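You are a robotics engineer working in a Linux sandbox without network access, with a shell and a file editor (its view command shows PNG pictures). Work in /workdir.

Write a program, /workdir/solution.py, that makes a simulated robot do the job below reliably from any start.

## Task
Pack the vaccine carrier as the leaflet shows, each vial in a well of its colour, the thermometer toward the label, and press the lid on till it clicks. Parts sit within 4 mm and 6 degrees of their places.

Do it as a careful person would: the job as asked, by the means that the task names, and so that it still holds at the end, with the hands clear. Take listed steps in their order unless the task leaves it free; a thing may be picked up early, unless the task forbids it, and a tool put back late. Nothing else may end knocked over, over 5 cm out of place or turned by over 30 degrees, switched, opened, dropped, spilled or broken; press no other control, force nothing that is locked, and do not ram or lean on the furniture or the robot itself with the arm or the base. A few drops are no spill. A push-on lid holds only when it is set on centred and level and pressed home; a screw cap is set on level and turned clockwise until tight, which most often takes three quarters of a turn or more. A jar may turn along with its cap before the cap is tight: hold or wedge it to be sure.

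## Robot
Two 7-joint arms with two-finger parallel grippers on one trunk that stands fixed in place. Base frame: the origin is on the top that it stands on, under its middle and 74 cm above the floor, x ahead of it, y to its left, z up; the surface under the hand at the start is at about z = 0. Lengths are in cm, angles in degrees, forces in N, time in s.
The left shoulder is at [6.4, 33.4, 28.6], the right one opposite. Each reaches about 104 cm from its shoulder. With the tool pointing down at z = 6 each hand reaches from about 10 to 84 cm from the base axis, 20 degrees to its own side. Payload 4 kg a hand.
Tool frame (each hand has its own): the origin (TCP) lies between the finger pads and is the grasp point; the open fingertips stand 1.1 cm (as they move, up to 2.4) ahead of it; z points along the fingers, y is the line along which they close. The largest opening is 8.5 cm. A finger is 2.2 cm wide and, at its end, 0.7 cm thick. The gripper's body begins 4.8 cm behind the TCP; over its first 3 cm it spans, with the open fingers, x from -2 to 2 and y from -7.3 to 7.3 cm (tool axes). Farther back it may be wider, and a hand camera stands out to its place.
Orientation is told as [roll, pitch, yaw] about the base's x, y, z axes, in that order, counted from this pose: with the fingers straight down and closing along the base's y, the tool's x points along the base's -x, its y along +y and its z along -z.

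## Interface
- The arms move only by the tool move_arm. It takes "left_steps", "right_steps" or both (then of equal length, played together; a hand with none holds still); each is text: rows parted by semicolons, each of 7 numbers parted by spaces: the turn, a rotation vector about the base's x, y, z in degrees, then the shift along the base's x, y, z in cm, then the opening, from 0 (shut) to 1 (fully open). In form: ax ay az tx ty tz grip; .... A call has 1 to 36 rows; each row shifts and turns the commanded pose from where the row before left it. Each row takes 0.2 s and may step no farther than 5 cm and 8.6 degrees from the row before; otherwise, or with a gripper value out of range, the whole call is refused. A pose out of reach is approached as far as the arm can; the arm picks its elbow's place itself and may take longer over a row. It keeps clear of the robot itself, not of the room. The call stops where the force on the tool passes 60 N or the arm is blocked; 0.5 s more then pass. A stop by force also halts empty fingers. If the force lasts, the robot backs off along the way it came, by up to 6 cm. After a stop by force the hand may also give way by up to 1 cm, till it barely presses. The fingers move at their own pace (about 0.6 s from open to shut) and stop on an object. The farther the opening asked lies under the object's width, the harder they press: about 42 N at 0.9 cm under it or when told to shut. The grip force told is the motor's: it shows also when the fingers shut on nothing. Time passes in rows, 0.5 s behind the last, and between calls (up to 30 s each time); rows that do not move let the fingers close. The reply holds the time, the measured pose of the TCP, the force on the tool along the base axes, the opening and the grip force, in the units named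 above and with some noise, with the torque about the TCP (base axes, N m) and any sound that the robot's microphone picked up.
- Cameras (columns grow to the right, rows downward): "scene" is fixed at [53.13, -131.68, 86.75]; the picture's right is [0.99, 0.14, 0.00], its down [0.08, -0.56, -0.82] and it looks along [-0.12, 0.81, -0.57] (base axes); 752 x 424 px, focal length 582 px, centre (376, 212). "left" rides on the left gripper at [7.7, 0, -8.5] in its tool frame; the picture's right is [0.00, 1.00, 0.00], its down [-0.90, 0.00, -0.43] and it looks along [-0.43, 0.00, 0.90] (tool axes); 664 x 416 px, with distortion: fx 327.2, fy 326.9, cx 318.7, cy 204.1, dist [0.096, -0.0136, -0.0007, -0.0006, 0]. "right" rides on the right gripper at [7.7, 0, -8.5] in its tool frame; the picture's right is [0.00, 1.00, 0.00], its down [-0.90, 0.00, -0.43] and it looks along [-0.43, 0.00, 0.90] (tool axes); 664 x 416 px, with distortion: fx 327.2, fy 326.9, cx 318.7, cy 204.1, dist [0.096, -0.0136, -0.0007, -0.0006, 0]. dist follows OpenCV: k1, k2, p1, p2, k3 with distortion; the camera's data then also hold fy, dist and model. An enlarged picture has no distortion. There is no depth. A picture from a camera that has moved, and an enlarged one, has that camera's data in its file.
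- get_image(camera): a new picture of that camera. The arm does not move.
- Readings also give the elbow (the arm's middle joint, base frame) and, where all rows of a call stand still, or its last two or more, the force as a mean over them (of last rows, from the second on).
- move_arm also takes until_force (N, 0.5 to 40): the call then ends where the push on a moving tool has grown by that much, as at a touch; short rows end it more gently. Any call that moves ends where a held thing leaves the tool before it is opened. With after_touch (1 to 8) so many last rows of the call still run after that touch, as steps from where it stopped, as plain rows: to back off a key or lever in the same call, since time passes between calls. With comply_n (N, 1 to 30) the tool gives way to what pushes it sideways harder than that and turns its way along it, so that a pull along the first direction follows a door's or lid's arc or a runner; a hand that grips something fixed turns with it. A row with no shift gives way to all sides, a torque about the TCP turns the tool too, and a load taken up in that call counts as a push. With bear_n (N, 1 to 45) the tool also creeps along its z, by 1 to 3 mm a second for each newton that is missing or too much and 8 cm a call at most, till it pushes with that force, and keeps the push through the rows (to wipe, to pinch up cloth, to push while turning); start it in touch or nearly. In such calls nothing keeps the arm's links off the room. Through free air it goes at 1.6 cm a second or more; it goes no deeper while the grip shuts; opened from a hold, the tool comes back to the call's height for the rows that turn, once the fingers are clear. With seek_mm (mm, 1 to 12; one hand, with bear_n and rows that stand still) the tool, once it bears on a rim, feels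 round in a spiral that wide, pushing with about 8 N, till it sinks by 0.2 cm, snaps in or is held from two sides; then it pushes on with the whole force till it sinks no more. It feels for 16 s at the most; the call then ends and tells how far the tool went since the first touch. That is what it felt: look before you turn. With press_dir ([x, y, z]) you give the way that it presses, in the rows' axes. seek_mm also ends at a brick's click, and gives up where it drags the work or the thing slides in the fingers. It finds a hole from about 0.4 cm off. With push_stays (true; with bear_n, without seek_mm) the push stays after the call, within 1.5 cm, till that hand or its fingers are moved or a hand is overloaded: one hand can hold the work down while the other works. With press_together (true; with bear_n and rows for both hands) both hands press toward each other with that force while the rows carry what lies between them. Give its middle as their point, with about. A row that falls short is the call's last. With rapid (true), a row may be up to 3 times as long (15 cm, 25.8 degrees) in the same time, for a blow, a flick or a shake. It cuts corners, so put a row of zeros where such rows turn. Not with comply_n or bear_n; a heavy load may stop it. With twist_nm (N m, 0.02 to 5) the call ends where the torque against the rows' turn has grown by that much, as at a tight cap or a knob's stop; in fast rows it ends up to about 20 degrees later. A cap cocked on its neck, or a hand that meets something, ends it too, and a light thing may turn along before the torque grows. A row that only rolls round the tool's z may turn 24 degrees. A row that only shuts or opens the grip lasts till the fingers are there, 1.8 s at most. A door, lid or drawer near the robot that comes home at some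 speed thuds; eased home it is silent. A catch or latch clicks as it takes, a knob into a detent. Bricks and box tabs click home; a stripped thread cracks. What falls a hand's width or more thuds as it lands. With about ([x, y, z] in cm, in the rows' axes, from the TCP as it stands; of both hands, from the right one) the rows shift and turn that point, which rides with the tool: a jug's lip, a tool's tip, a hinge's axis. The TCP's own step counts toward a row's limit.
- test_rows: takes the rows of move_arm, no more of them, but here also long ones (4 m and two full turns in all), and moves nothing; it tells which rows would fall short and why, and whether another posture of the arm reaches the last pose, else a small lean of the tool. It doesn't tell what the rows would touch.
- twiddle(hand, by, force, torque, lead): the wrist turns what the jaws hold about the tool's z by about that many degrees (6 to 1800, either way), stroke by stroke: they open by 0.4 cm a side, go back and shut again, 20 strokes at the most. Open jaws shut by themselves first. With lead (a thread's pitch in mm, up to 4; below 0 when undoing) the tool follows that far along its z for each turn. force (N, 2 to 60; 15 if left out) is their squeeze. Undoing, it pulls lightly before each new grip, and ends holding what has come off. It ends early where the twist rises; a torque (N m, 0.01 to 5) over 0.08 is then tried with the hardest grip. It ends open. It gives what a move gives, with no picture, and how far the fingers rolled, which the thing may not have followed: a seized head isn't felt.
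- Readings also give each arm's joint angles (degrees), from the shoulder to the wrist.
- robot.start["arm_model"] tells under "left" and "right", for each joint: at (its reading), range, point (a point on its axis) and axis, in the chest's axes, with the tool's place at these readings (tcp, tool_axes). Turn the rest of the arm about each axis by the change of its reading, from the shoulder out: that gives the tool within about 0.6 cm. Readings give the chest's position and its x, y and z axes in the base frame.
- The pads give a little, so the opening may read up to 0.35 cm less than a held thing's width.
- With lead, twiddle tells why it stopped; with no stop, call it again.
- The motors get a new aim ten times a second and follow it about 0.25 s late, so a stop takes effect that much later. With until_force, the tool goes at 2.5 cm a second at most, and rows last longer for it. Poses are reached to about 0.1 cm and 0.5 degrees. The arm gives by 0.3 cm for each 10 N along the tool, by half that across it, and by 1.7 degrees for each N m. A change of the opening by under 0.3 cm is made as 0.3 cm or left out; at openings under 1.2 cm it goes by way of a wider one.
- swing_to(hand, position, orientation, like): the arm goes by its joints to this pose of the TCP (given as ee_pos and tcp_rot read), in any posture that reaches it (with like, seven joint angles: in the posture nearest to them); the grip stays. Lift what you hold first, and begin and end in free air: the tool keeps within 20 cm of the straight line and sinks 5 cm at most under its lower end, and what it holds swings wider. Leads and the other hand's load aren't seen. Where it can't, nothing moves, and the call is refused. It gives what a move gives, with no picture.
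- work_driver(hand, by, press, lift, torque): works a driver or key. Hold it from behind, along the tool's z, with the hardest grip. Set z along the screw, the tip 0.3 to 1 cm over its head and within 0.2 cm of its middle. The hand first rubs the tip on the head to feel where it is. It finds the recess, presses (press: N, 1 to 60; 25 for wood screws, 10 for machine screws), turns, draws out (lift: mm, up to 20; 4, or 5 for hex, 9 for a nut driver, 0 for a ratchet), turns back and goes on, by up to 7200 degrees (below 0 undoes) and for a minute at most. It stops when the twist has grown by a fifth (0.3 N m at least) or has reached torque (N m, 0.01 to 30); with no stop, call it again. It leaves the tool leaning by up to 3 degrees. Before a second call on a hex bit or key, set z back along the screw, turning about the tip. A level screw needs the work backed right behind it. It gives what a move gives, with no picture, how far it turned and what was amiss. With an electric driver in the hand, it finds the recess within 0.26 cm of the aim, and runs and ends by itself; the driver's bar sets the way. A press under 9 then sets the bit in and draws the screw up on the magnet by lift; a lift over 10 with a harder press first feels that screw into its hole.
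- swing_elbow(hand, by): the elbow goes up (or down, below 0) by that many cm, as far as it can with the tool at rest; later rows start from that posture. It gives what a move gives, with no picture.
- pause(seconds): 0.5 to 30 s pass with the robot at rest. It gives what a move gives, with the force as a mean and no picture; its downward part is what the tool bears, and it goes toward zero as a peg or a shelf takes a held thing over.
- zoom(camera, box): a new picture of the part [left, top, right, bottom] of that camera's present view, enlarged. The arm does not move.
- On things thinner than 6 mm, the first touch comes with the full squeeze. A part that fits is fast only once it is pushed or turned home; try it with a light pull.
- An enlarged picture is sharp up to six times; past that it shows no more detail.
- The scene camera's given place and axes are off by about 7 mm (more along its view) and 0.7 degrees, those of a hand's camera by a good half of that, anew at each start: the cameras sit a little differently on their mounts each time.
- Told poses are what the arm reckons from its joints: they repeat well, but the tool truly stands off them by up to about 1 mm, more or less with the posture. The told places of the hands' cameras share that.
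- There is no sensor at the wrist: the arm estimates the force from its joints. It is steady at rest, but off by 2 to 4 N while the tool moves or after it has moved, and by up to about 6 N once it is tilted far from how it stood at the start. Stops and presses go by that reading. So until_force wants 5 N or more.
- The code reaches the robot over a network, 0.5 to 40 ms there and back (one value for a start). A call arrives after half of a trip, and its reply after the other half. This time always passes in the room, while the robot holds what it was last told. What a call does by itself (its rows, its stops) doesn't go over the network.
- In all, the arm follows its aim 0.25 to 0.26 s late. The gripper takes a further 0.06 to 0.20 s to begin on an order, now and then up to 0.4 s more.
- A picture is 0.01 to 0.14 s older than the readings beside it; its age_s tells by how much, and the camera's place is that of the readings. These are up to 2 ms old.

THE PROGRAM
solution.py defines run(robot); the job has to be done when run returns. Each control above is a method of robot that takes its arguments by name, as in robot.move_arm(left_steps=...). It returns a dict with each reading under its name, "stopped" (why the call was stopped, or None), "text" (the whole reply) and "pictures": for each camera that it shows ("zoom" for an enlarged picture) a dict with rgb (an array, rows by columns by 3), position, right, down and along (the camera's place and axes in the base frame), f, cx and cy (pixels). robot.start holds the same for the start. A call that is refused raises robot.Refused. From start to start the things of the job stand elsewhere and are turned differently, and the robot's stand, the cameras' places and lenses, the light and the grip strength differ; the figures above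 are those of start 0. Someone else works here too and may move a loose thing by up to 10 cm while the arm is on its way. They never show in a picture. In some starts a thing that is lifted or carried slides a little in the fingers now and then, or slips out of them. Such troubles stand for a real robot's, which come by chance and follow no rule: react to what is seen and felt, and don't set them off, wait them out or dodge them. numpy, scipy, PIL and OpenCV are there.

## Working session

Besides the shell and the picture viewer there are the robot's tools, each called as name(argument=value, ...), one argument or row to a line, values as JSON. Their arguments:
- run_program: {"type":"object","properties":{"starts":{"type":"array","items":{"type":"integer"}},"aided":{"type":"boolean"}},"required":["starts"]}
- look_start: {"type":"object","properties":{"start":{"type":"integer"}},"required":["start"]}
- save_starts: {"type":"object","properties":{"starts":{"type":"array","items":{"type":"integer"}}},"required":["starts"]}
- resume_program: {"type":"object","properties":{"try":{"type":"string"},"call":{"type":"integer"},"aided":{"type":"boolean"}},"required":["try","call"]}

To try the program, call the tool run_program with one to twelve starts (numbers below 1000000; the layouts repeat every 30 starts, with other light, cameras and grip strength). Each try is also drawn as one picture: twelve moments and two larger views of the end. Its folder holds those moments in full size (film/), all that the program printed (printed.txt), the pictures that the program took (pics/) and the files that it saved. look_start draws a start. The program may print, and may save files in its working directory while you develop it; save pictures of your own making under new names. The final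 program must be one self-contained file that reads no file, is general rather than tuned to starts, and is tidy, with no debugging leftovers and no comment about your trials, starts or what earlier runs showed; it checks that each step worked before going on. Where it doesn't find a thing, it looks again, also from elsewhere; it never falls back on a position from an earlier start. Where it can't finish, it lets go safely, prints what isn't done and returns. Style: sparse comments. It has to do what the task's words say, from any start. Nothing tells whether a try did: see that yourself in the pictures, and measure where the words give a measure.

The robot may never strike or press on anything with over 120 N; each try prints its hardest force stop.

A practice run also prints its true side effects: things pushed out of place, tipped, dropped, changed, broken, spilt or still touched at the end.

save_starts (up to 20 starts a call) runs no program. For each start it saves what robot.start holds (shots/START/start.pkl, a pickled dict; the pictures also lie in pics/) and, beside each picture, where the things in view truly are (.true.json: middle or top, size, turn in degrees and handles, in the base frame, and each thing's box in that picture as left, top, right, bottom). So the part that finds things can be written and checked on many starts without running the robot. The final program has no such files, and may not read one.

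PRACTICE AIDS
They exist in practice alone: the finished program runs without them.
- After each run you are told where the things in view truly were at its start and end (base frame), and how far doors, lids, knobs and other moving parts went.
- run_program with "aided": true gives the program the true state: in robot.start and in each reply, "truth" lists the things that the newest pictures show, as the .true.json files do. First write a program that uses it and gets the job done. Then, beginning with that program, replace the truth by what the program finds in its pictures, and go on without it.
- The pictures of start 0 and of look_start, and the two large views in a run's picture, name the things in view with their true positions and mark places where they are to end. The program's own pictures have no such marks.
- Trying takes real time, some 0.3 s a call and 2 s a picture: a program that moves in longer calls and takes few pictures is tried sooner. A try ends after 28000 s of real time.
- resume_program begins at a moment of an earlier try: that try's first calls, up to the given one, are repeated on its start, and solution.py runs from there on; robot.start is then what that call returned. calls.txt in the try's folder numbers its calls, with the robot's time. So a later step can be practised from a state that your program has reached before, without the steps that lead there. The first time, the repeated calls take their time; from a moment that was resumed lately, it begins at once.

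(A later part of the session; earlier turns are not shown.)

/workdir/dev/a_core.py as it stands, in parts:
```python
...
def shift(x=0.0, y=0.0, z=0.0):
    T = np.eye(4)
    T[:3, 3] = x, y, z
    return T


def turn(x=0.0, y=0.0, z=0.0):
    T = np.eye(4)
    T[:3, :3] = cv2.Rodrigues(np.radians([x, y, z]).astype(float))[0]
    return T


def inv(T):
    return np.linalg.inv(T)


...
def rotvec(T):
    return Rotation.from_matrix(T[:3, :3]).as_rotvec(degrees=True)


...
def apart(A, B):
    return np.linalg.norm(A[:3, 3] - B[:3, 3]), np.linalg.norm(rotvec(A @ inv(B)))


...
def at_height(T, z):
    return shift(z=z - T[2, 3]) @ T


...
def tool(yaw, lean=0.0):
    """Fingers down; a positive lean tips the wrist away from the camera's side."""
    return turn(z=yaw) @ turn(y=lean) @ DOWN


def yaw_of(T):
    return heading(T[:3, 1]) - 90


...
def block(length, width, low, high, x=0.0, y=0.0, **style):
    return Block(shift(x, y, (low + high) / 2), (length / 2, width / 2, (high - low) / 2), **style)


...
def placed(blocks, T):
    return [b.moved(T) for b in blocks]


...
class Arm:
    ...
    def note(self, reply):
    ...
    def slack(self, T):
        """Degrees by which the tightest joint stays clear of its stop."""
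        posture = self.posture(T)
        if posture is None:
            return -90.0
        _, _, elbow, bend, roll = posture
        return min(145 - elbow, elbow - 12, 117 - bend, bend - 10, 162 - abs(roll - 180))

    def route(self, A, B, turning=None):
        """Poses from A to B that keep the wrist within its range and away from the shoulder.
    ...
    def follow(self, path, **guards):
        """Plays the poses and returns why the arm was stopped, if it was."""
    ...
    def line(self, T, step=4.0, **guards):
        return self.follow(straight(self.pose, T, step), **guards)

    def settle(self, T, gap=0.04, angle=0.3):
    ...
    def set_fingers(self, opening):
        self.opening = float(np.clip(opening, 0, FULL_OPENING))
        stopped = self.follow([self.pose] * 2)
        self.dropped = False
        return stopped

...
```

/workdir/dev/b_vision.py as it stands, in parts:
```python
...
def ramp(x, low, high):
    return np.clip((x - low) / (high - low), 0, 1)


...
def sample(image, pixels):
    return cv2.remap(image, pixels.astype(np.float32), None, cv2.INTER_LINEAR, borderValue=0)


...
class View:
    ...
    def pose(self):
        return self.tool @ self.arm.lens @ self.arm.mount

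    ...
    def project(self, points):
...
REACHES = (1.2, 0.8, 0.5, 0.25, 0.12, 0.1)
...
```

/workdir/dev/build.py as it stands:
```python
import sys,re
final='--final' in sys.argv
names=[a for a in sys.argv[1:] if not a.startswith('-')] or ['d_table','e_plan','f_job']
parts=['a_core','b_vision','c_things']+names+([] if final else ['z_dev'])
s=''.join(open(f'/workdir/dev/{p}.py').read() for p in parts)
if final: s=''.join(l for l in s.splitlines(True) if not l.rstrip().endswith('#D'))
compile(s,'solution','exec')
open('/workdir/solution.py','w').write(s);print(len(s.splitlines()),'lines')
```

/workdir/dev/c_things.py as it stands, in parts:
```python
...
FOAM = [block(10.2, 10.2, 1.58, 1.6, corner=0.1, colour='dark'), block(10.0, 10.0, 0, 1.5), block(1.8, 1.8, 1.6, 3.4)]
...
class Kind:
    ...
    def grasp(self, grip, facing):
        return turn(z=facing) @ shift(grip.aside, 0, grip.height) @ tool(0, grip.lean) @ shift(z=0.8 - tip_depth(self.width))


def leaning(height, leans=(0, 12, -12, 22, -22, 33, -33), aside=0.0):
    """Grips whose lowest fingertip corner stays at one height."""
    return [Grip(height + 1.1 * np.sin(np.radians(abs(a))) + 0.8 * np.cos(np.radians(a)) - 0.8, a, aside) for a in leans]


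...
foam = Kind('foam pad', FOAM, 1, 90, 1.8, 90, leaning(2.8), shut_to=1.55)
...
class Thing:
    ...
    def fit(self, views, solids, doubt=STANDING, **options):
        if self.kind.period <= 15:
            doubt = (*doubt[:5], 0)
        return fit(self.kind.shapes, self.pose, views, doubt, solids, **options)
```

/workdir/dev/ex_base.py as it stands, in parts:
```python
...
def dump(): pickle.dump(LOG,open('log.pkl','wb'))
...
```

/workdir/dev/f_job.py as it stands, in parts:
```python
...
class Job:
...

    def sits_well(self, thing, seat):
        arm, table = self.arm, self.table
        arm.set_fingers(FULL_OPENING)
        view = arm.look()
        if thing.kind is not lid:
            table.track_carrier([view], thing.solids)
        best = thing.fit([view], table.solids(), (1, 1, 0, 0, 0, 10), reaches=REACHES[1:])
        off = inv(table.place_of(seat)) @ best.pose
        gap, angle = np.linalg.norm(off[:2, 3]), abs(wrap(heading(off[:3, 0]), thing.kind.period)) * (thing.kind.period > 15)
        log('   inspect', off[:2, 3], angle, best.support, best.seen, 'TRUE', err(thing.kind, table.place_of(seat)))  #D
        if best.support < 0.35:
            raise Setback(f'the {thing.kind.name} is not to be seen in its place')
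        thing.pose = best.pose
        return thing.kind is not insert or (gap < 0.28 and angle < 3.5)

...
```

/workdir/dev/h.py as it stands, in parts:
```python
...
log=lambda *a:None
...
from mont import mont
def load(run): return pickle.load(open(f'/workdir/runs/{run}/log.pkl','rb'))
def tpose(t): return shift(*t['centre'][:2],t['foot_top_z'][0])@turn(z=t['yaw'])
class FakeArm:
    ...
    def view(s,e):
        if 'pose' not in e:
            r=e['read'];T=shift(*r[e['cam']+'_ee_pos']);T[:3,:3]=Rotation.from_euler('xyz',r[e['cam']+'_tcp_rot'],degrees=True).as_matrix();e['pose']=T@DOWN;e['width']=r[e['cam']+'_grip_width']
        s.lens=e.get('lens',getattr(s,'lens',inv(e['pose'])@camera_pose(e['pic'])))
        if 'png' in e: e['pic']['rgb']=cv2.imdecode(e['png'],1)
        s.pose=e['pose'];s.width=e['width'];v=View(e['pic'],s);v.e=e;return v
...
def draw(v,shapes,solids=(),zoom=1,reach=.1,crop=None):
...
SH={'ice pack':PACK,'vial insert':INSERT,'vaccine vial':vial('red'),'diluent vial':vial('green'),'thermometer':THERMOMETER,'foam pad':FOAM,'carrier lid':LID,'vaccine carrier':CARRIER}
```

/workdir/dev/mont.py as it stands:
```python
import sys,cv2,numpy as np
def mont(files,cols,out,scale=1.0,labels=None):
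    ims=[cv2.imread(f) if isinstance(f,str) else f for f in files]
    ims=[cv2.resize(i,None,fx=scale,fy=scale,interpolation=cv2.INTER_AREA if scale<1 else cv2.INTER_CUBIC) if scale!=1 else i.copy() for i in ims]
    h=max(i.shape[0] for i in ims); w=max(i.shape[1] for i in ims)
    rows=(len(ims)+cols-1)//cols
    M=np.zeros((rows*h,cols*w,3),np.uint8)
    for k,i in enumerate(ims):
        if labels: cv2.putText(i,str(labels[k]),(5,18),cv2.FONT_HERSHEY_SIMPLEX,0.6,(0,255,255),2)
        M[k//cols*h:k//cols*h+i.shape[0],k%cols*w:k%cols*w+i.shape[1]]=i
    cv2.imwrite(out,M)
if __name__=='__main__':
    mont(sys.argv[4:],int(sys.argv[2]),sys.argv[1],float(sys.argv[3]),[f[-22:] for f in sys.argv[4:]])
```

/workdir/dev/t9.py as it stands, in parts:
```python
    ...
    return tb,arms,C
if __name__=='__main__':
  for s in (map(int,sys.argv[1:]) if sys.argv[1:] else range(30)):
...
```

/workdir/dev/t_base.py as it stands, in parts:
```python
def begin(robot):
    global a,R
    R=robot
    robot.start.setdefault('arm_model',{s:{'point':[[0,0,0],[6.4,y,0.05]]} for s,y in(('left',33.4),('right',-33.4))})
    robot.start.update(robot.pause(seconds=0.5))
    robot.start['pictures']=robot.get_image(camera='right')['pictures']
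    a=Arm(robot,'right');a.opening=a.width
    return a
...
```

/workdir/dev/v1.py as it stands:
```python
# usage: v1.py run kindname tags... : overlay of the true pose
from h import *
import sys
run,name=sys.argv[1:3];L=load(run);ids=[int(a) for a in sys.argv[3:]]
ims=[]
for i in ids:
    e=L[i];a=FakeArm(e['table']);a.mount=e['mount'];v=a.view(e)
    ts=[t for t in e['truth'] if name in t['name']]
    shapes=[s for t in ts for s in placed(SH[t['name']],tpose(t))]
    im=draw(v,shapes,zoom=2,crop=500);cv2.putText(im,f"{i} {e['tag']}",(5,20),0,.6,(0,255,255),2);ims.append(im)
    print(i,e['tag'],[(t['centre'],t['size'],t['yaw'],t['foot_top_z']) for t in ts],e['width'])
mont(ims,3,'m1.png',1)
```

```bash
cd /workdir/dev && for s in 8 1 10; do echo == $s; grep -n -A22 "plan foam" ../runs/019_start$s/log.txt | grep -v "cpu" | cut -c1-170 | head -24; done; python3 v1.py 019_start8 foam 64 65 66
```

```text
== 8
184:== plan foam pad [34.1, -44.39, 0.0] right 5.97 0 lean -12 0.0 
186-   sight 0.1 0.02 1.0 [118] e[0.1,-0.14,0.0,-0.7]
188-   sight 0.23 0.2 0.63 [133] e[-0.12,-0.05,0.0,-0.5]
189-   grip 1.59 4.6
191-   gripped [0.01, -0.04, -0.0] 0.65 [113] e[-0.12,-0.11,0.0,0.2]
193-   in hand [-0.56, 0.02, -0.09] [0.01, 0.16, -0.57] 0.64 [117] w 1.52 e[0.39,-0.37,-0.06,0.3]
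194-   carrier [-0.1, 0.01] 0.24 0.62 [166]
195-   lower 6 0.26 [-0.04, -0.02] [1.3, 0.9, -1.1] w 1.52
197-   carrier [0.06, -0.11] 0.02 0.78 [267]
198-   inspect [-0.15, -0.08] 3.22 0.25 [154] TRUE e[0.69,-0.71,-0.2,-2.1]
199-SETBACK the foam pad is not to be seen in its place
== 1
186:== plan foam pad [30.6, -45.9, -0.02] right 5.91 0 lean -12 0.0 
188-   sight 0.24 0.0 0.99 [113] e[-0.02,0.03,-0.02,0.4]
190-   sight 0.14 0.33 0.77 [133] e[-0.16,0.02,-0.02,0.1]
191-   grip 1.68 4.4
193-   gripped [-0.06, 0.07, 0.01] 0.54 [113] e[-0.24,-0.03,-0.02,0.6]
195-   in hand [-0.56, -0.12, -0.1] [0.0, 0.09, -0.38] 0.6 [117] w 1.6 e[0.22,-0.29,-0.15,-0.3]
196-   carrier [-0.05, 0.02] 0.11 0.55 [160]
197-   lower 6 0.19 [-0.06, -0.02] [2.0, 0.8, 0.7] w 1.68
198-   dropped at [31.3, -17.94, 14.58] []
199-SETBACK the foam pad slipped out of the fingers
208-   carrier [0.06, -0.01] -0.07 0.6 [320, 144, 7, 18, 144, 82, 241]
== 10
191:== plan foam pad [39.96, -53.01, 0.0] right 6.05 0 lean 0 0.0 
193-   sight 0.08 0.09 1.0 [109] e[0.04,-0.03,0.0,-0.1]
195-   sight 0.18 0.2 0.6 [122] e[-0.13,-0.1,0.0,0.1]
196-   grip 1.68 3.4
198-   gripped [0.09, 0.08, 0.0] 0.57 [108] e[0.09,-0.07,0.0,0.2]
199-   dropped at [39.75, -53.02, 20.08] [': thud\nstopped in row 7 (right hand): the held thing left the tool; the commanded pose is now the measured one']
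200-SETBACK the foam pad slipped out of the fingers
209-   carrier [0.05, -0.03] 0.14 0.72 [358, 177, 13, 0, 49, 122, 267]
210-   found lid [35.15, 8.55, 0.19] 0.87 4
211-   found foam pad [40.11, -52.98, 0.36] 0.86 4
212-stock [('lid', 35.1, 8.5, 0.2), ('foam pad', 40.1, -53.0, 0.4)] 1
213:== plan foam pad [40.11, -52.98, 0.36] right 6.05 0 lean 0 0.0 
215-   sight 0.11 0.0 0.76 [110] e[0.1,0.01,0.36,0.4]
217-   sight 1.11 1.61 0.08 [131] e[-4.91,3.65,0.36,2.0]
218-SETBACK the foam pad has been moved
227-   carrier [-0.01, -0.01] 0.0 0.74 [362, 175, 13, 3, 63, 121, 265]
228-   found lid [35.11, 8.56, 0.2] 0.84 3
229-   found foam pad [45.76, -56.04, 0.01] 0.84 4
230-stock [('lid', 35.1, 8.6, 0.2), ('foam pad', 45.8, -56.0, 0.0)] 1
231:== plan foam pad [45.76, -56.04, 0.01] right 6.05 0 lean 0 0.0 
233-   sight 0.17 0.3 0.92 [109] e[0.08,-0.08,0.01,-0.3]
235-   sight 0.18 0.17 0.54 [123] e[-0.11,-0.09,0.01,-0.1]
236-   grip 1.55 22.1
238-   gripped [0.11, -0.09, 0.0] 0.69 [108] e[-0.03,-0.06,0.01,0.9]
64 sight [([34.1, -44.2, 1.7], [10.2, 10.2, 3.4], -62.0, [0.0, 3.4])] 3.37
65 pick [([34.1, -44.1, 1.7], [10.2, 10.2, 3.4], -62.0, [0.0, 3.4])] 1.59
66 align [([31.7, -18.2, 14.4], [10.2, 10.2, 3.4], -136.0, [12.7, 16.2])] 1.52
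```

View /workdir/dev/m1.png

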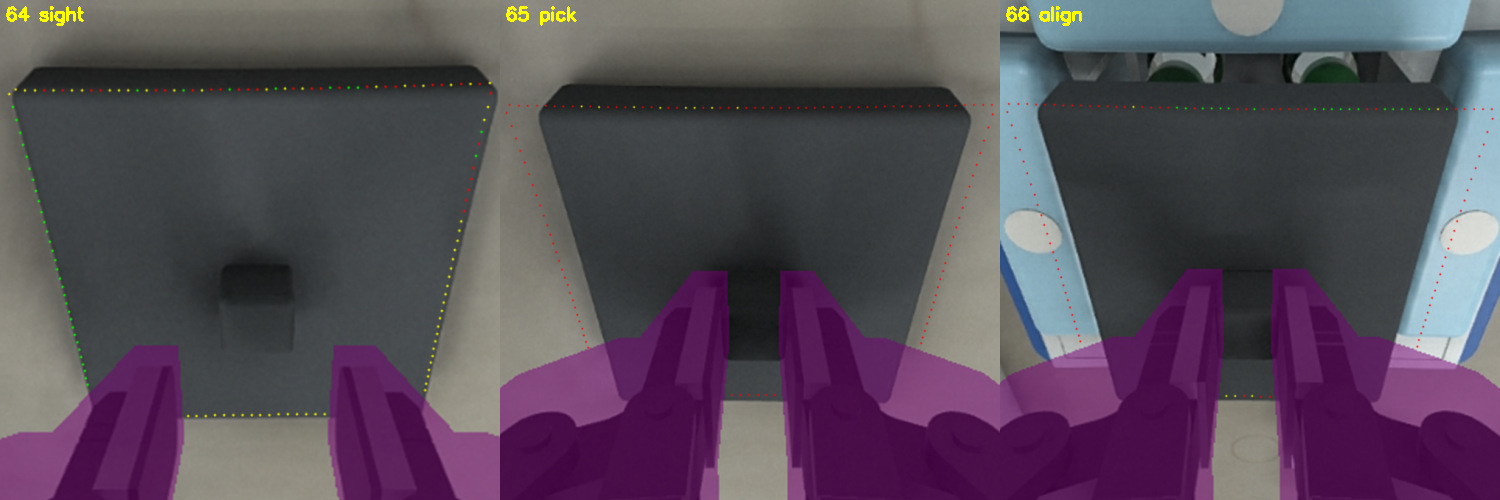

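```bash
cd /workdir/dev && cat > t18.py <<'E'
from h import *
import glob,sys
cases=[]
if os.path.exists('foamcases.pkl'): cases=pickle.load(open('foamcases.pkl','rb'))
else:
  for d in sorted(glob.glob('/workdir/runs/01[3-9]_*')):
    if not os.path.exists(d+'/log.pkl'): continue
    L=pickle.load(open(d+'/log.pkl','rb'));cur=None
    for l in open(d+'/log.txt'):
        if l.startswith('== plan'): cur=l[8:12]
        if l.startswith('  #') and cur=='foam':
            e=L[int(l.split()[0][1:])]
            if e['tag'] in('sight','pick','align','sits_well') and e['truth'] and any('foam' in t['name'] for t in e['truth']): cases.append((d.split('/')[-1],l.split()[0],e))
  pickle.dump(cases,open('foamcases.pkl','wb'))
def like_new(self,shape,pixels,inner):
    if shape.colour != 'dark':
        return sample(self.paint[shape.colour], pixels)
    tone = sample(self.rgb, inner[None])[0]
    tone = (tone + np.median(tone, axis=0)) / 2
    off = np.maximum(np.log((sample(self.rgb, pixels) + 5) / (tone[:, None] + 5)),0).max(2)
    return np.exp(-(off / W) ** 2) * ramp(sample(self.paint['dark'], inner[None]).T, 0.1, 0.5)
old=View.likeness
def test(shapes,show=False):
    rng=np.random.default_rng(0);res={};ims=[]
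    for run,i,e in cases:
        a=FakeArm(e['table']);a.mount=e['mount'];v=a.view(e)
        t=[t for t in e['truth'] if 'foam' in t['name']][0]
        if t.get('tilt',0)>3: continue
        P=shift(*np.subtract(t['centre'],[0,0,1.7]))@turn(z=t['yaw']);sh=shapes
        if e['tag'] in('pick','align'):
            sc=1+np.abs((inv(v.tool)@P)[1,:3])*(min(e['width']+.06,1.8)/1.8-1);sh=[replace(s,half=tuple(s.half*sc)) for s in shapes]
        sol=[s for u in e['truth'] if u['name'] in SH and u is not t and 'lid' not in u['name'] for s in placed(SH[u['name']],tpose(u))]
        F=shift(*P[:3,3])@turn(z=yaw_of(v.tool))
        b=fit(sh,shift(*rng.normal(0,.2,2))@P@turn(z=rng.normal(0,1)),[v],(.5,.5,0,0,0,5),sol,reaches=REACHES[1:])
        d=inv(F)@b.pose@inv(P)@F
        res.setdefault(e['tag']+('H' if e['tag']=='sight' and v.tool[2,3]>20 else ''),[]).append([*d[:2,3],rotvec(d)[2],b.support])
        if show and e['tag']==show: ims.append(draw(v,placed(sh,b.pose),sol,zoom=2,crop=380))
    for k,r in res.items():
        r=np.array(r);print(f'  {k:10s} n{len(r)} med',np.median(r,0).round(2),'p90',np.percentile(np.abs(r[:,:3]),90,axis=0).round(2),'minsup',np.percentile(r[:,3],10).round(2))
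    if show: mont(ims[:12],4,'m1.png',1)
if __name__=='__main__':
    print('old');test(FOAM)
    View.likeness=like_new
    for W,L_,e in((.2,10.2,.0),(.2,10.2,.15),(.3,10.2,.15),(.2,10.1,.15)):
        print(W,L_,e);test([block(L_,L_,0,1.6,corner=max(e,.1),edge=e,colour='dark'),FOAM[2]])
E
time python3 t18.py
```

```text
old
  sightH     n16 med [-0.01  0.04 -0.11  0.91] p90 [0.19 0.12 0.6 ] minsup 0.75
  sight      n16 med [ 0.06  0.01 -0.09  0.69] p90 [0.34 0.17 0.73] minsup 0.5
  pick       n12 med [0.1  0.08 0.1  0.61] p90 [0.24 0.18 0.61] minsup 0.55
  align      n8 med [-0.   -0.02 -0.12  0.56] p90 [0.47 0.24 0.98] minsup 0.36
  sits_well  n6 med [ 0.06 -0.02 -0.27  0.79] p90 [0.16 0.09 0.69] minsup 0.67
0.2 10.2 0.0
  sightH     n16 med [-0.15  0.04 -0.02  0.73] p90 [0.45 0.15 0.89] minsup 0.5
  sight      n16 med [ 0.    0.06 -0.05  0.49] p90 [0.4  0.21 0.51] minsup 0.42
  pick       n12 med [ 0.02  0.06 -0.14  0.58] p90 [0.19 0.14 0.9 ] minsup 0.41
  align      n8 med [-0.23  0.01 -0.02  0.45] p90 [0.6  0.25 2.38] minsup 0.32
  sits_well  n6 med [-0.02 -0.33  0.02  0.25] p90 [0.66 0.44 3.16] minsup 0.03
0.2 10.2 0.15
  sightH     n16 med [-0.09  0.07  0.    0.58] p90 [0.44 0.2  0.71] minsup 0.46
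  sight      n16 med [-0.09 -0.01 -0.08  0.46] p90 [0.46 0.23 1.39] minsup 0.3
  pick       n12 med [-0.02  0.01 -0.07  0.66] p90 [0.23 0.11 1.22] minsup 0.49
  align      n8 med [-0.18 -0.   -0.16  0.5 ] p90 [0.66 0.19 0.54] minsup 0.38
  sits_well  n6 med [ 0.01 -0.36 -0.01  0.27] p90 [0.72 0.47 3.12] minsup 0.05
0.3 10.2 0.15
  sightH     n16 med [-0.25  0.04 -0.09  0.53] p90 [0.46 0.2  1.49] minsup 0.42
  sight      n16 med [-0.13  0.09 -0.12  0.44] p90 [0.45 0.23 1.83] minsup 0.32
  pick       n12 med [-0.03  0.02 -0.14  0.63] p90 [0.27 0.11 0.48] minsup 0.48
  align      n8 med [-0.47 -0.02 -0.2   0.53] p90 [0.68 0.19 1.11] minsup 0.33
  sits_well  n6 med [ 0.04 -0.   -0.53  0.33] p90 [0.64 0.44 1.54] minsup 0.04
0.2 10.1 0.15
  sightH     n16 med [-0.16  0.05 -0.    0.48] p90 [0.49 0.21 1.63] minsup 0.39
  sight      n16 med [-0.15 -0.03 -0.02  0.45] p90 [0.53 0.28 2.07] minsup 0.33
  pick       n12 med [-0.07 -0.   -0.13  0.69] p90 [0.29 0.17 0.66] minsup 0.48
  align      n8 med [-0.26 -0.01 -0.16  0.54] p90 [0.71 0.14 0.73] minsup 0.35
  sits_well  n6 med [-0.11 -0.31 -0.01  0.22] p90 [0.72 0.51 1.87] minsup 0.03
real	0m19.743s
user	0m19.408s
sys	0m0.424s
```

```bash
cd /workdir/dev && cat > t19.py <<'E'
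from t18 import *
ims=[]
for tag in('sight','align','sits_well'):
    n=0
    for run,i,e in cases[::-1]:
        if e['tag']!=tag or (tag=='sight' and e['pose'][2,3]>20): continue
        a=FakeArm(e['table']);a.mount=e['mount'];v=a.view(e)
        t=[t for t in e['truth'] if 'foam' in t['name']][0];c=v.project(np.array([t['centre']]))[0];s=v.focal[0]*8.5/np.linalg.norm(v.eye-t['centre'])
        im=cv2.resize(cv2.getRectSubPix(v.raw[...,::-1].copy(),(int(2*s),int(2*s)),(float(c[0]),float(c[1]))),(380,380),interpolation=cv2.INTER_CUBIC)
        im=(255*(im/255.)**.6).astype(np.uint8);cv2.putText(im,run+i,(5,20),0,.6,(0,255,255),2);ims.append(im);n+=1
        if n==4: break
mont(ims,4,'m1.png',1)
E
python3 t19.py
```

```text
(no output)
```

View /workdir/dev/m1.png

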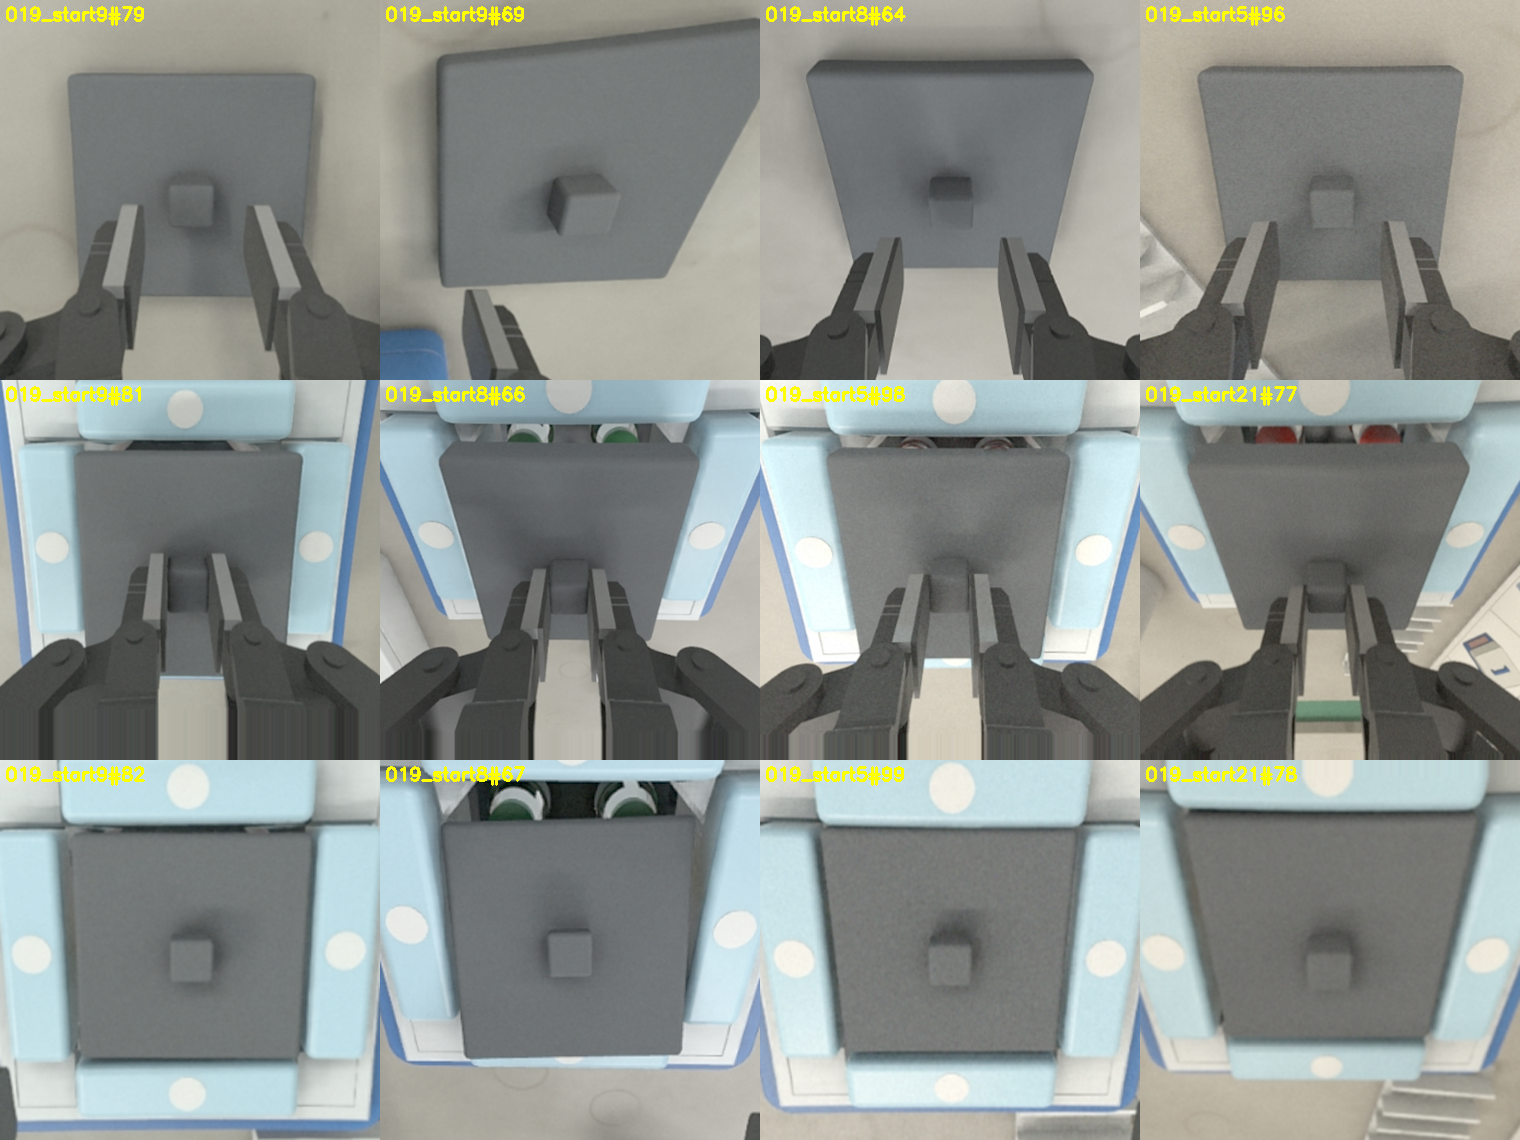

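```bash
cd /workdir/dev && grep -n "" ../runs/019_start10/calls.txt | awk 'NR>=235 && NR<=275' | cut -c1-130; cat > t_exp9.py <<'E'

def run(robot):
    a=begin(robot);a.line(at_height(a.pose,24))
    def T_(): 
        t=tr('foam pad',cam='right');return shift(*np.subtract(t['centre'],[0,0,1.7]))@turn(z=t['yaw']),t
    home=shift(45,-50,0)
    P=shift(40,-53,0)@turn(z=0);a.follow(a.route(a.pose,shift(40,-53,24)@tool(150,12)));P,t=T_()
    for lean,low,shut,slow in VARIANTS:
        G=max((foam.grasp(leaning(low,(lean,))[0],k) for k in(0,90,180,270)),key=lambda G:min(a.slack(P@G),20)-.01*apart(P@G,a.pose)[1])
        a.set_fingers(3.4);go(P@G);a.settle(P@G,gap=.08);a.set_fingers(shut);w=[(a.width,a.squeeze)]
        a.note(R.pause(seconds=1));w.append((a.width,a.squeeze));T0=a.pose
        s=a.line(shift(z=18)@T0,step=2);w.append((a.width,a.squeeze))
        s=s or a.line(shift(6,6,18)@T0) or a.line(shift(z=18)@T0) or a.line(shift(z=2)@T0,step=2);w.append((a.width,a.squeeze))
        Q,t=T_();F=shift(*a.pose[:3,3])@turn(z=yaw_of(a.pose));held=(inv(F)@Q@inv(P)@shift(*T0[:3,3])@turn(z=yaw_of(T0)))
        a.line(T0,step=.3,until_force=8)
        if slow:
            for o in np.arange(a.width+.32,2.3,.32): a.set_fingers(o)
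        a.set_fingers(3.2);a.line(a.pose@shift(z=-3),step=1);a.line(at_height(a.pose,16));Q,t2=T_();d=inv(F)@Q@inv(P)@F
        log((lean,low,shut,slow),s,w,'held',held[:3,3],t['tilt'],'after',(inv(F)[:3,:3]@(Q[:3,3]-P[:3,3])),rotvec(d)[2]);P=Q
VARIANTS=[(22,2.6,1.55,0),(22,2.6,1.35,0),(22,2.6,1.35,1),(22,2.6,1.2,0),(22,2.6,0,0),(22,2.6,0,1),(12,2.6,1.35,0),(12,2.6,1.2,1),(0,2.6,1.35,0),(0,2.6,0,0)]
E
```

```text
235:235 412.2 s move_arm
236:236 412.3 s get_image
237:237 413.6 s move_arm
238:238 414.3 s move_arm
239:239 415.1 s move_arm
240:240 421.4 s move_arm
241:241 422.5 s move_arm
242:242 423.7 s move_arm
243:243 425.4 s move_arm
244:244 426.9 s move_arm
245:245 426.9 s get_image
246:246 431.1 s move_arm
247:247 433.7 s swing_to
248:248 436.4 s swing_to
249:249 441.5 s move_arm
250:250 441.6 s get_image
251:251 448.2 s move_arm
252:252 450.1 s move_arm
253:253 450.1 s get_image
254:254 456.3 s move_arm
255:255 456.3 s get_image
256:256 461.9 s move_arm
257:257 462.0 s get_image
258:258 463.9 s test_rows
259:259 466.2 s move_arm
260:260 466.2 s get_image
261:261 472.6 s move_arm
262:262 472.7 s get_image
263:263 473.5 s move_arm
264:264 474.2 s move_arm
265:265 475.0 s move_arm
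266:266 477.3 s move_arm
267:267 478.6 s move_arm
268:268 478.6 s get_image
269:269 480.9 s move_arm
270:270 483.2 s move_arm
271:271 484.3 s move_arm
272:272 484.4 s get_image
273:273 485.5 s move_arm
274:274 486.2 s move_arm
275:275 487.0 s move_arm
```

```bash
cd /workdir/dev && grep -E "stock|plan foam" ../runs/018_start0/log.txt | cut -c1-600; grep -n test_rows ../runs/018_start0/calls.txt
```

```text
stock [('lid', 43.6, 7.6, 0.1), ('ice pack', 46.6, -50.1, 0.1), ('ice pack', 57.9, -57.2, 0.1), ('ice pack', 48.8, -23.5, 0.5), ('ice pack', 53.5, -27.3, 0.5), ('vial insert', 13.2, -6.9, 0.1), ('foam pad', 23.9, -42.4, 0.1), ('thermometer', 10.7, 9.2, 0.0), ('vaccine vial', 16.9, 14.2, -0.0), ('vaccine vial', 9.2, 2.6, 0.0), ('diluent vial', 13.7, -27.5, 0.0), ('diluent vial', 22.5, 1.5, 0.0)] 1
== plan foam pad [23.93, -42.41, 0.14] right 5.17 0 lean -33 0.0 
stock [('lid', 43.6, 7.5, 0.2), ('foam pad', 31.4, -39.6, -0.1)] 1
== plan foam pad [31.43, -39.58, -0.13] right 5.48 0 lean -12 0.0 
35:35 80.2 s test_rows
63:63 123.4 s test_rows
89:89 166.0 s test_rows
117:117 208.6 s test_rows
144:144 250.3 s test_rows
166:166 288.1 s test_rows
191:191 328.9 s test_rows
222:222 380.9 s test_rows
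247:247 420.0 s test_rows
248:248 420.1 s test_rows
267:267 455.5 s test_rows
294:294 494.7 s test_rows
323:323 538.4 s test_rows
358:358 595.9 s test_rows
387:387 634.0 s test_rows
```

```bash
cd /workdir/dev && python3 - <<'E'
s=open('t_exp9.py').read()
s=s.replace("P=shift(40,-53,0)@turn(z=0);a.follow(a.route(a.pose,shift(40,-53,24)@tool(150,12)));P,t=T_()",
"""t=tr('foam pad');P=shift(*t['centre'][:2])@turn(z=t['yaw']);G=max((foam.grasp(foam.grips[0],k) for k in(0,90,180,270)),key=lambda G:a.slack(P@G))
    a.set_fingers(3.4);go(P@G);a.set_fingers(1.3);go(shift(*(np.array([50,-50,0])-P[:3,3]))@P@G);a.set_fingers(3.4);a.line(at_height(a.pose,16));P,t=T_()""")
open('t_exp9.py','w').write(s)
E
python3 build.py t_base t_exp9
```

```text
800 lines
```

resume_program(
  try="018_start0",
  call=358,
  aided=true,
)

```text
start 0: the program crashed; ended at 597 s after 3 calls; force stops 0; side effects: none; picture: runs/037_start0/film.png
truly, at the start (base frame, cm): ice pack middle [48.8, -23.4, 5.2], turned 51.0 degrees; ice pack middle [53.4, -27.2, 5.2], turned 51.0 degrees; ice pack middle [58.0, -57.1, 4.8], turned -44.0 degrees; ice pack middle [46.6, -50.0, 4.8], turned -49.0 degrees; vial insert middle [13.1, -7.0, 3.6], turned -28.0 degrees; vaccine vial middle [9.2, 2.5, 2.5], turned 22.0 degrees; vaccine vial middle [16.9, 14.0, 2.5], turned 66.0 degrees; diluent vial middle [13.7, -27.5, 2.5], turned -5.0 degrees; diluent vial middle [22.4, 1.5, 2.5], turned 18.0 degrees; thermometer middle [10.7, 9.1, 3.4], turned -14.0 degrees; foam pad middle [24.0, -42.3, 1.7], turned -159.0 degrees; carrier lid middle [43.5, 7.6, 4.6], turned -142.0 degrees; ice pack rack middle [55.7, -29.1, 1.3], turned -39.0 degrees; vaccine carrier middle [31.5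, -18.0, 4.9], turned -45.0 degrees; leaflet middle [73.3, -18.6, 13.3], turned -53.0 degrees
truly, at the end (base frame, cm): ice pack middle [36.4, -22.9, 6.8], turned -135.0 degrees; ice pack middle [26.7, -13.1, 6.8], turned -135.0 degrees; ice pack middle [26.6, -22.9, 6.8], turned 135.0 degrees; ice pack middle [36.2, -13.2, 6.8], turned 135.0 degrees; vial insert middle [31.4, -17.9, 5.6], turned -45.0 degrees; vaccine vial middle [27.6, -17.9, 4.9], turned -11.0 degrees; vaccine vial middle [31.4, -14.0, 4.9], turned -25.0 degrees; diluent vial middle [35.2, -17.9, 4.9], turned 101.0 degrees; diluent vial middle [31.4, -21.7, 4.9], turned -42.0 degrees; thermometer middle [29.2, -20.0, 5.8], turned 45.0 degrees; foam pad middle [31.5, -39.4, 1.7], turned -159.0 degrees; carrier lid middle [43.5, 7.6, 4.6], turned -142.0 degrees; vaccine carrier middle [31.5, -18.0, 4.9], turned -45.0 degrees
Traceback (most recent call last):
  File "solution.py", line 797, in run
    try: _run(robot)
         ~~~~^^^^^^^
  File "solution.py", line 754, in run
    a=begin(robot);a.line(at_height(a.pose,24))
                   ~~~~~~^^^^^^^^^^^^^^^^^^^^^^
  File "solution.py", line 322, in line
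    return self.follow(straight(self.pose, T, step), **guards)
           ~~~~~~~~~~~^^^^^^^^^^^^^^^^^^^^^^^^^^^^^^^^^^^^^^^^
  File "solution.py", line 313, in follow
    stopped = self.note(self.robot.move_arm(**self.rows(part[:36], self.pose), **guards))
                        ~~~~~~~~~~~~~~~~~~~^^^^^^^^^^^^^^^^^^^^^^^^^^^^^^^^^^^^^^^^^^^^^
Refused: 1.0035 is not a number from 0 to 1
```

```bash
cd /workdir/dev && sed -i 's/a.opening=a.width$/a.opening=min(a.width,8.5)/' t_base.py && python3 build.py t_base t_exp9
```

```text
800 lines
```

resume_program(
  try="018_start0",
  call=358,
  aided=true,
)

```text
start 0: the program ran to its end; ended at 851 s after 205 calls; force stops 0; side effects: none; picture: runs/038_start0/film.png
truly, at the start (base frame, cm): ice pack middle [48.8, -23.4, 5.2], turned 51.0 degrees; ice pack middle [53.4, -27.2, 5.2], turned 51.0 degrees; ice pack middle [58.0, -57.1, 4.8], turned -44.0 degrees; ice pack middle [46.6, -50.0, 4.8], turned -49.0 degrees; vial insert middle [13.1, -7.0, 3.6], turned -28.0 degrees; vaccine vial middle [9.2, 2.5, 2.5], turned 22.0 degrees; vaccine vial middle [16.9, 14.0, 2.5], turned 66.0 degrees; diluent vial middle [13.7, -27.5, 2.5], turned -5.0 degrees; diluent vial middle [22.4, 1.5, 2.5], turned 18.0 degrees; thermometer middle [10.7, 9.1, 3.4], turned -14.0 degrees; foam pad middle [24.0, -42.3, 1.7], turned -159.0 degrees; carrier lid middle [43.5, 7.6, 4.6], turned -142.0 degrees; ice pack rack middle [55.7, -29.1, 1.3], turned -39.0 degrees; vaccine carrier middle [31.5, -18.0, 4.9], turned -45.0 degrees; leaflet middle [73.3, -18.6, 13.3], turned -53.0 degrees
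truly, at the end (base frame, cm): ice pack middle [36.4, -22.9, 6.8], turned -135.0 degrees; ice pack middle [26.7, -13.1, 6.8], turned -135.0 degrees; ice pack middle [26.6, -22.9, 6.8], turned 135.0 degrees; ice pack middle [36.2, -13.2, 6.8], turned 135.0 degrees; vial insert middle [31.4, -17.9, 5.6], turned -45.0 degrees; vaccine vial middle [31.4, -14.0, 4.9], turned -25.0 degrees; thermometer middle [29.2, -20.0, 5.8], turned 45.0 degrees; foam pad middle [50.3, -50.0, 1.7], turned -159.0 degrees; carrier lid middle [43.5, 7.6, 4.6], turned -142.0 degrees; ice pack rack middle [55.7, -29.1, 1.3], turned -39.0 degrees; leaflet middle [73.3, -18.6, 13.3], turned -53.0 degrees; vaccine carrier middle [31.5, -18.0, 4.9], turned -45.0 degrees
```

```bash
cd /workdir/dev && grep -v cpu ../runs/038_start0/log.txt | cut -c1-260
```

```text
(22, 2.6, 1.55, 0) stopped in row 3 (right hand): the held thing left the tool; the commanded pose is now the measured one [(1.69, 4.0), (1.56, 1.4), (1.51, 0.0), (1.51, 0.0)] held [0.0, 0.0, -4.07] 0 after [0.06, -0.13, 0.0] 0.0
(22, 2.6, 1.35, 0) None [(1.51, 7.1), (1.48, 3.2), (1.43, 3.5), (1.43, 3.4)] held [-0.0, -0.09, -0.06] 0 after [0.0, 0.0, 0.0] 0.0
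(22, 2.6, 1.35, 1) None [(1.51, 7.9), (1.48, 4.0), (1.43, 3.6), (1.43, 3.8)] held [-0.05, -0.04, 0.0] 0 after [0.0, 0.0, 0.0] 0.0
(22, 2.6, 1.2, 0) None [(1.4, 9.7), (1.33, 6.2), (1.33, 6.4), (1.33, 6.3)] held [-0.02, -0.05, 0.03] 0 after [-0.04, -0.09, 0.0] -0.0
(22, 2.6, 0, 0) None [(1.04, 41.1), (1.04, 41.9), (0.99, 41.8), (0.99, 41.5)] held [0.05, -0.05, 0.06] 1 after [-0.13, -0.06, 0.0] 0.0
(22, 2.6, 0, 1) None [(0.99, 41.9), (0.99, 41.7), (0.99, 41.7), (0.99, 41.6)] held [0.04, -0.09, 0.0] 0 after [0.13, 0.06, 0.0] 0.0
(12, 2.6, 1.35, 0) None [(1.56, 7.6), (1.43, 4.6), (1.43, 3.8), (1.43, 4.0)] held [-0.04, -0.05, 0.0] 0 after [-0.04, -0.09, 0.0] 0.0
(12, 2.6, 1.2, 1) None [(1.4, 9.8), (1.33, 6.2), (1.33, 6.1), (1.33, 6.6)] held [0.01, -0.05, 0.04] 0 after [-0.09, 0.04, 0.0] 0.0
(0, 2.6, 1.35, 0) None [(1.56, 8.2), (1.43, 4.2), (1.43, 3.8), (1.43, 3.8)] held [0.02, -0.04, 0.04] 0 after [0.0, 0.0, 0.0] 0.0
(0, 2.6, 0, 0) None [(1.04, 41.7), (0.99, 41.5), (0.99, 42.3), (0.99, 41.8)] held [-0.02, -0.05, -0.02] 0 after [0.0, 0.0, 0.0] 0.0
```

```bash
cd /workdir/dev && cat > t20.py <<'E'
from t18 import *
oo=View.outline
def outl(self,shape):
    p,o=oo(self,shape)
    if shape.colour=='dark':
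        k=o@shape.pose[:3,2]>TH;return p[k],o[k]
    return p,o
print('old');test(FOAM)
View.outline=outl
for TH,sh in((0,FOAM),(0,[block(10.2,10.2,1.5,1.52,corner=.2,colour='dark'),*FOAM[1:]]),(0,[block(10.1,10.1,1.5,1.52,corner=.2,colour='dark'),*FOAM[1:]])):
    print(TH);test(sh)
test(sh,'align')
E
python3 t20.py
```

```text
old
  sightH     n16 med [-0.01  0.04 -0.11  0.91] p90 [0.19 0.12 0.6 ] minsup 0.75
  sight      n16 med [ 0.06  0.01 -0.09  0.69] p90 [0.34 0.17 0.73] minsup 0.5
  pick       n12 med [0.1  0.08 0.1  0.61] p90 [0.24 0.18 0.61] minsup 0.55
  align      n8 med [-0.   -0.02 -0.12  0.56] p90 [0.47 0.24 0.98] minsup 0.36
  sits_well  n6 med [ 0.06 -0.02 -0.27  0.79] p90 [0.16 0.09 0.69] minsup 0.67
0
  sightH     n16 med [-0.01  0.05 -0.23  0.94] p90 [0.15 0.12 0.65] minsup 0.8
  sight      n16 med [ 0.17 -0.01 -0.05  0.68] p90 [0.3  0.17 0.49] minsup 0.62
  pick       n12 med [0.23 0.05 0.06 0.53] p90 [0.74 0.14 2.32] minsup 0.4
  align      n8 med [ 0.23 -0.01 -0.27  0.56] p90 [0.46 0.24 1.9 ] minsup 0.42
  sits_well  n6 med [ 0.04 -0.02 -0.33  0.91] p90 [0.12 0.1  0.64] minsup 0.71
0
  sightH     n16 med [ 0.02  0.05 -0.27  0.88] p90 [0.19 0.13 0.6 ] minsup 0.8
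  sight      n16 med [ 0.24 -0.02 -0.12  0.62] p90 [0.4  0.24 0.87] minsup 0.55
  pick       n12 med [ 0.31 -0.01 -0.25  0.87] p90 [0.97 0.09 1.29] minsup 0.38
  align      n8 med [ 0.32  0.04 -0.16  0.59] p90 [0.45 0.2  0.65] minsup 0.53
  sits_well  n6 med [ 0.11 -0.02 -0.34  0.93] p90 [0.16 0.09 0.53] minsup 0.85
0
  sightH     n16 med [ 0.08  0.06 -0.08  0.7 ] p90 [0.25 0.16 0.54] minsup 0.65
  sight      n16 med [ 0.29  0.07 -0.1   0.61] p90 [0.45 0.28 2.58] minsup 0.4
  pick       n12 med [ 0.36  0.   -0.05  0.76] p90 [1.03 0.14 1.22] minsup 0.53
  align      n8 med [ 0.3  -0.05 -0.16  0.83] p90 [0.54 0.17 0.44] minsup 0.46
  sits_well  n6 med [ 0.16 -0.01 -0.39  0.93] p90 [0.21 0.12 0.54] minsup 0.7
  sightH     n16 med [ 0.08  0.06 -0.08  0.7 ] p90 [0.25 0.16 0.54] minsup 0.65
  sight      n16 med [ 0.29  0.07 -0.1   0.61] p90 [0.45 0.28 2.58] minsup 0.4
  pick       n12 med [ 0.36  0.   -0.05  0.76] p90 [1.03 0.14 1.22] minsup 0.53
  align      n8 med [ 0.3  -0.05 -0.16  0.83] p90 [0.54 0.17 0.44] minsup 0.46
  sits_well  n6 med [ 0.16 -0.01 -0.39  0.93] p90 [0.21 0.12 0.54] minsup 0.7
```

View /workdir/dev/m1.png

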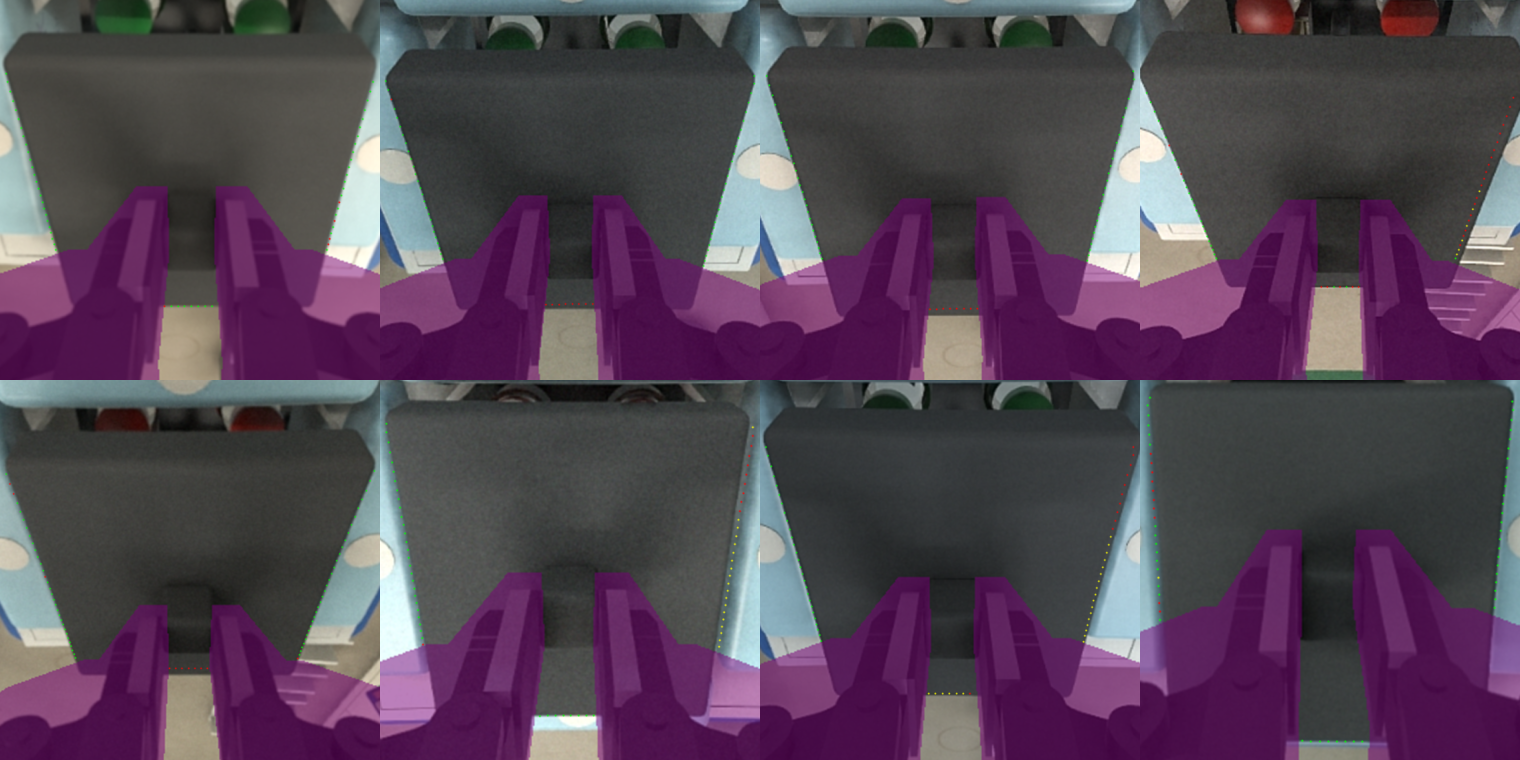

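```bash
cd /workdir/dev && for d in ../runs/01[0-9]_*; do n=$(grep -c "left the tool" $d/calls.txt); if grep -q -i -E "dropped|left the tool" $d/log.txt $d/printed.txt 2>/dev/null; then echo "$d: $(grep -E '^== plan|dropped' $d/log.txt | awk '/^==/{printf "%s ", substr($3,1,2)} /dropped/{printf "DROP(%s) ", $5}')"; fi; done; head -c 600 ../runs/019_start3/calls.txt; ls ../runs/019_start3
```

```text
../runs/018_start0: ic ic ic ic vi di va va di di th fo fo li 
../runs/019_start1: ic ic ic ic vi va di va di th fo DROP(14.58]) 
../runs/019_start10: ic ic ic ic vi va di va di th fo DROP(20.08]) fo fo DROP(8.51]) 
../runs/019_start19: ic ic ic DROP(23.41]) ic 
../runs/019_start24: ic DROP(21.89]) ic ic ic ic ic 
../runs/019_start3: ic ic DROP(24.09]) ic DROP(19.85]) ic ic 
../runs/019_start5: ic ic ic DROP(19.6]) ic ic vi di va di va va th fo DROP(8.15]) fo li 
1 1.0 s move_arm
2 2.1 s move_arm
3 7.0 s swing_to
4 7.8 s move_arm
5 9.5 s move_arm
6 12.4 s swing_to
7 15.1 s move_arm
8 17.8 s swing_to
9 19.9 s move_arm
10 19.9 s get_image
11 22.5 s move_arm
12 22.5 s get_image
13 24.7 s move_arm
14 24.7 s get_image
15 26.6 s move_arm
16 26.7 s get_image
17 28.6 s move_arm
18 28.6 s get_image
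19 31.2 s move_arm
20 31.2 s get_image
21 32.4 s move_arm
22 32.4 s get_image
23 38.9 s move_arm
24 38.9 s get_image
25 41.4 s move_arm
26 41.4 s get_image
27 45.1 s move_arm
28 45.2 s get_image
29 48.5 s move_arm
30 48.6 s get_image
31 54.3 s move_arm
32 54.4 s get_calls.txt
film
film.png
log.pkl
log.txt
pics
printed.txt
solution.py
```

```bash
cd /workdir/dev && cat > t21.py <<'E'
from h import *
import sys
ims=[]
for run in sys.argv[1:]:
    L=load(run);es=[e for e in L if e['tag']=='views_from' and e['cam']=='right'][:13]
    a=FakeArm(L[20]['table']);a.mount=L[20]['mount'];vs=[a.view(e) for e in es]
    x,y=np.meshgrid(np.arange(-10,95,.3),np.arange(-75,40,.3));P=np.stack([x,y,0*x+.2],-1)
    lv=np.array([np.where(sample(v.clear,v.project(P))[...,None]>.99,np.log((sample(v.rgb,v.project(P))+3)/a.table_colour),np.nan) for v in vs])
    med=np.nanmedian(lv,0)
    ims.append(np.clip(np.nan_to_num(np.exp(med))*150,0,255).astype(np.uint8)[::-1,:,::-1].copy())
    blue=med[...,2]-med[...,0]
    ims.append(np.clip(np.nan_to_num(np.dstack([blue*900+100,med.mean(2)*300+100,med.mean(2)*300+100])),0,255).astype(np.uint8)[::-1].copy())
mont(ims,4,'m1.png',1)
E
python3 t21.py 019_start1 019_start3 019_start19 019_start24 019_start8 019_start16 2>&1 | grep -v Warn | tail -3
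```

```text
(no output)
```

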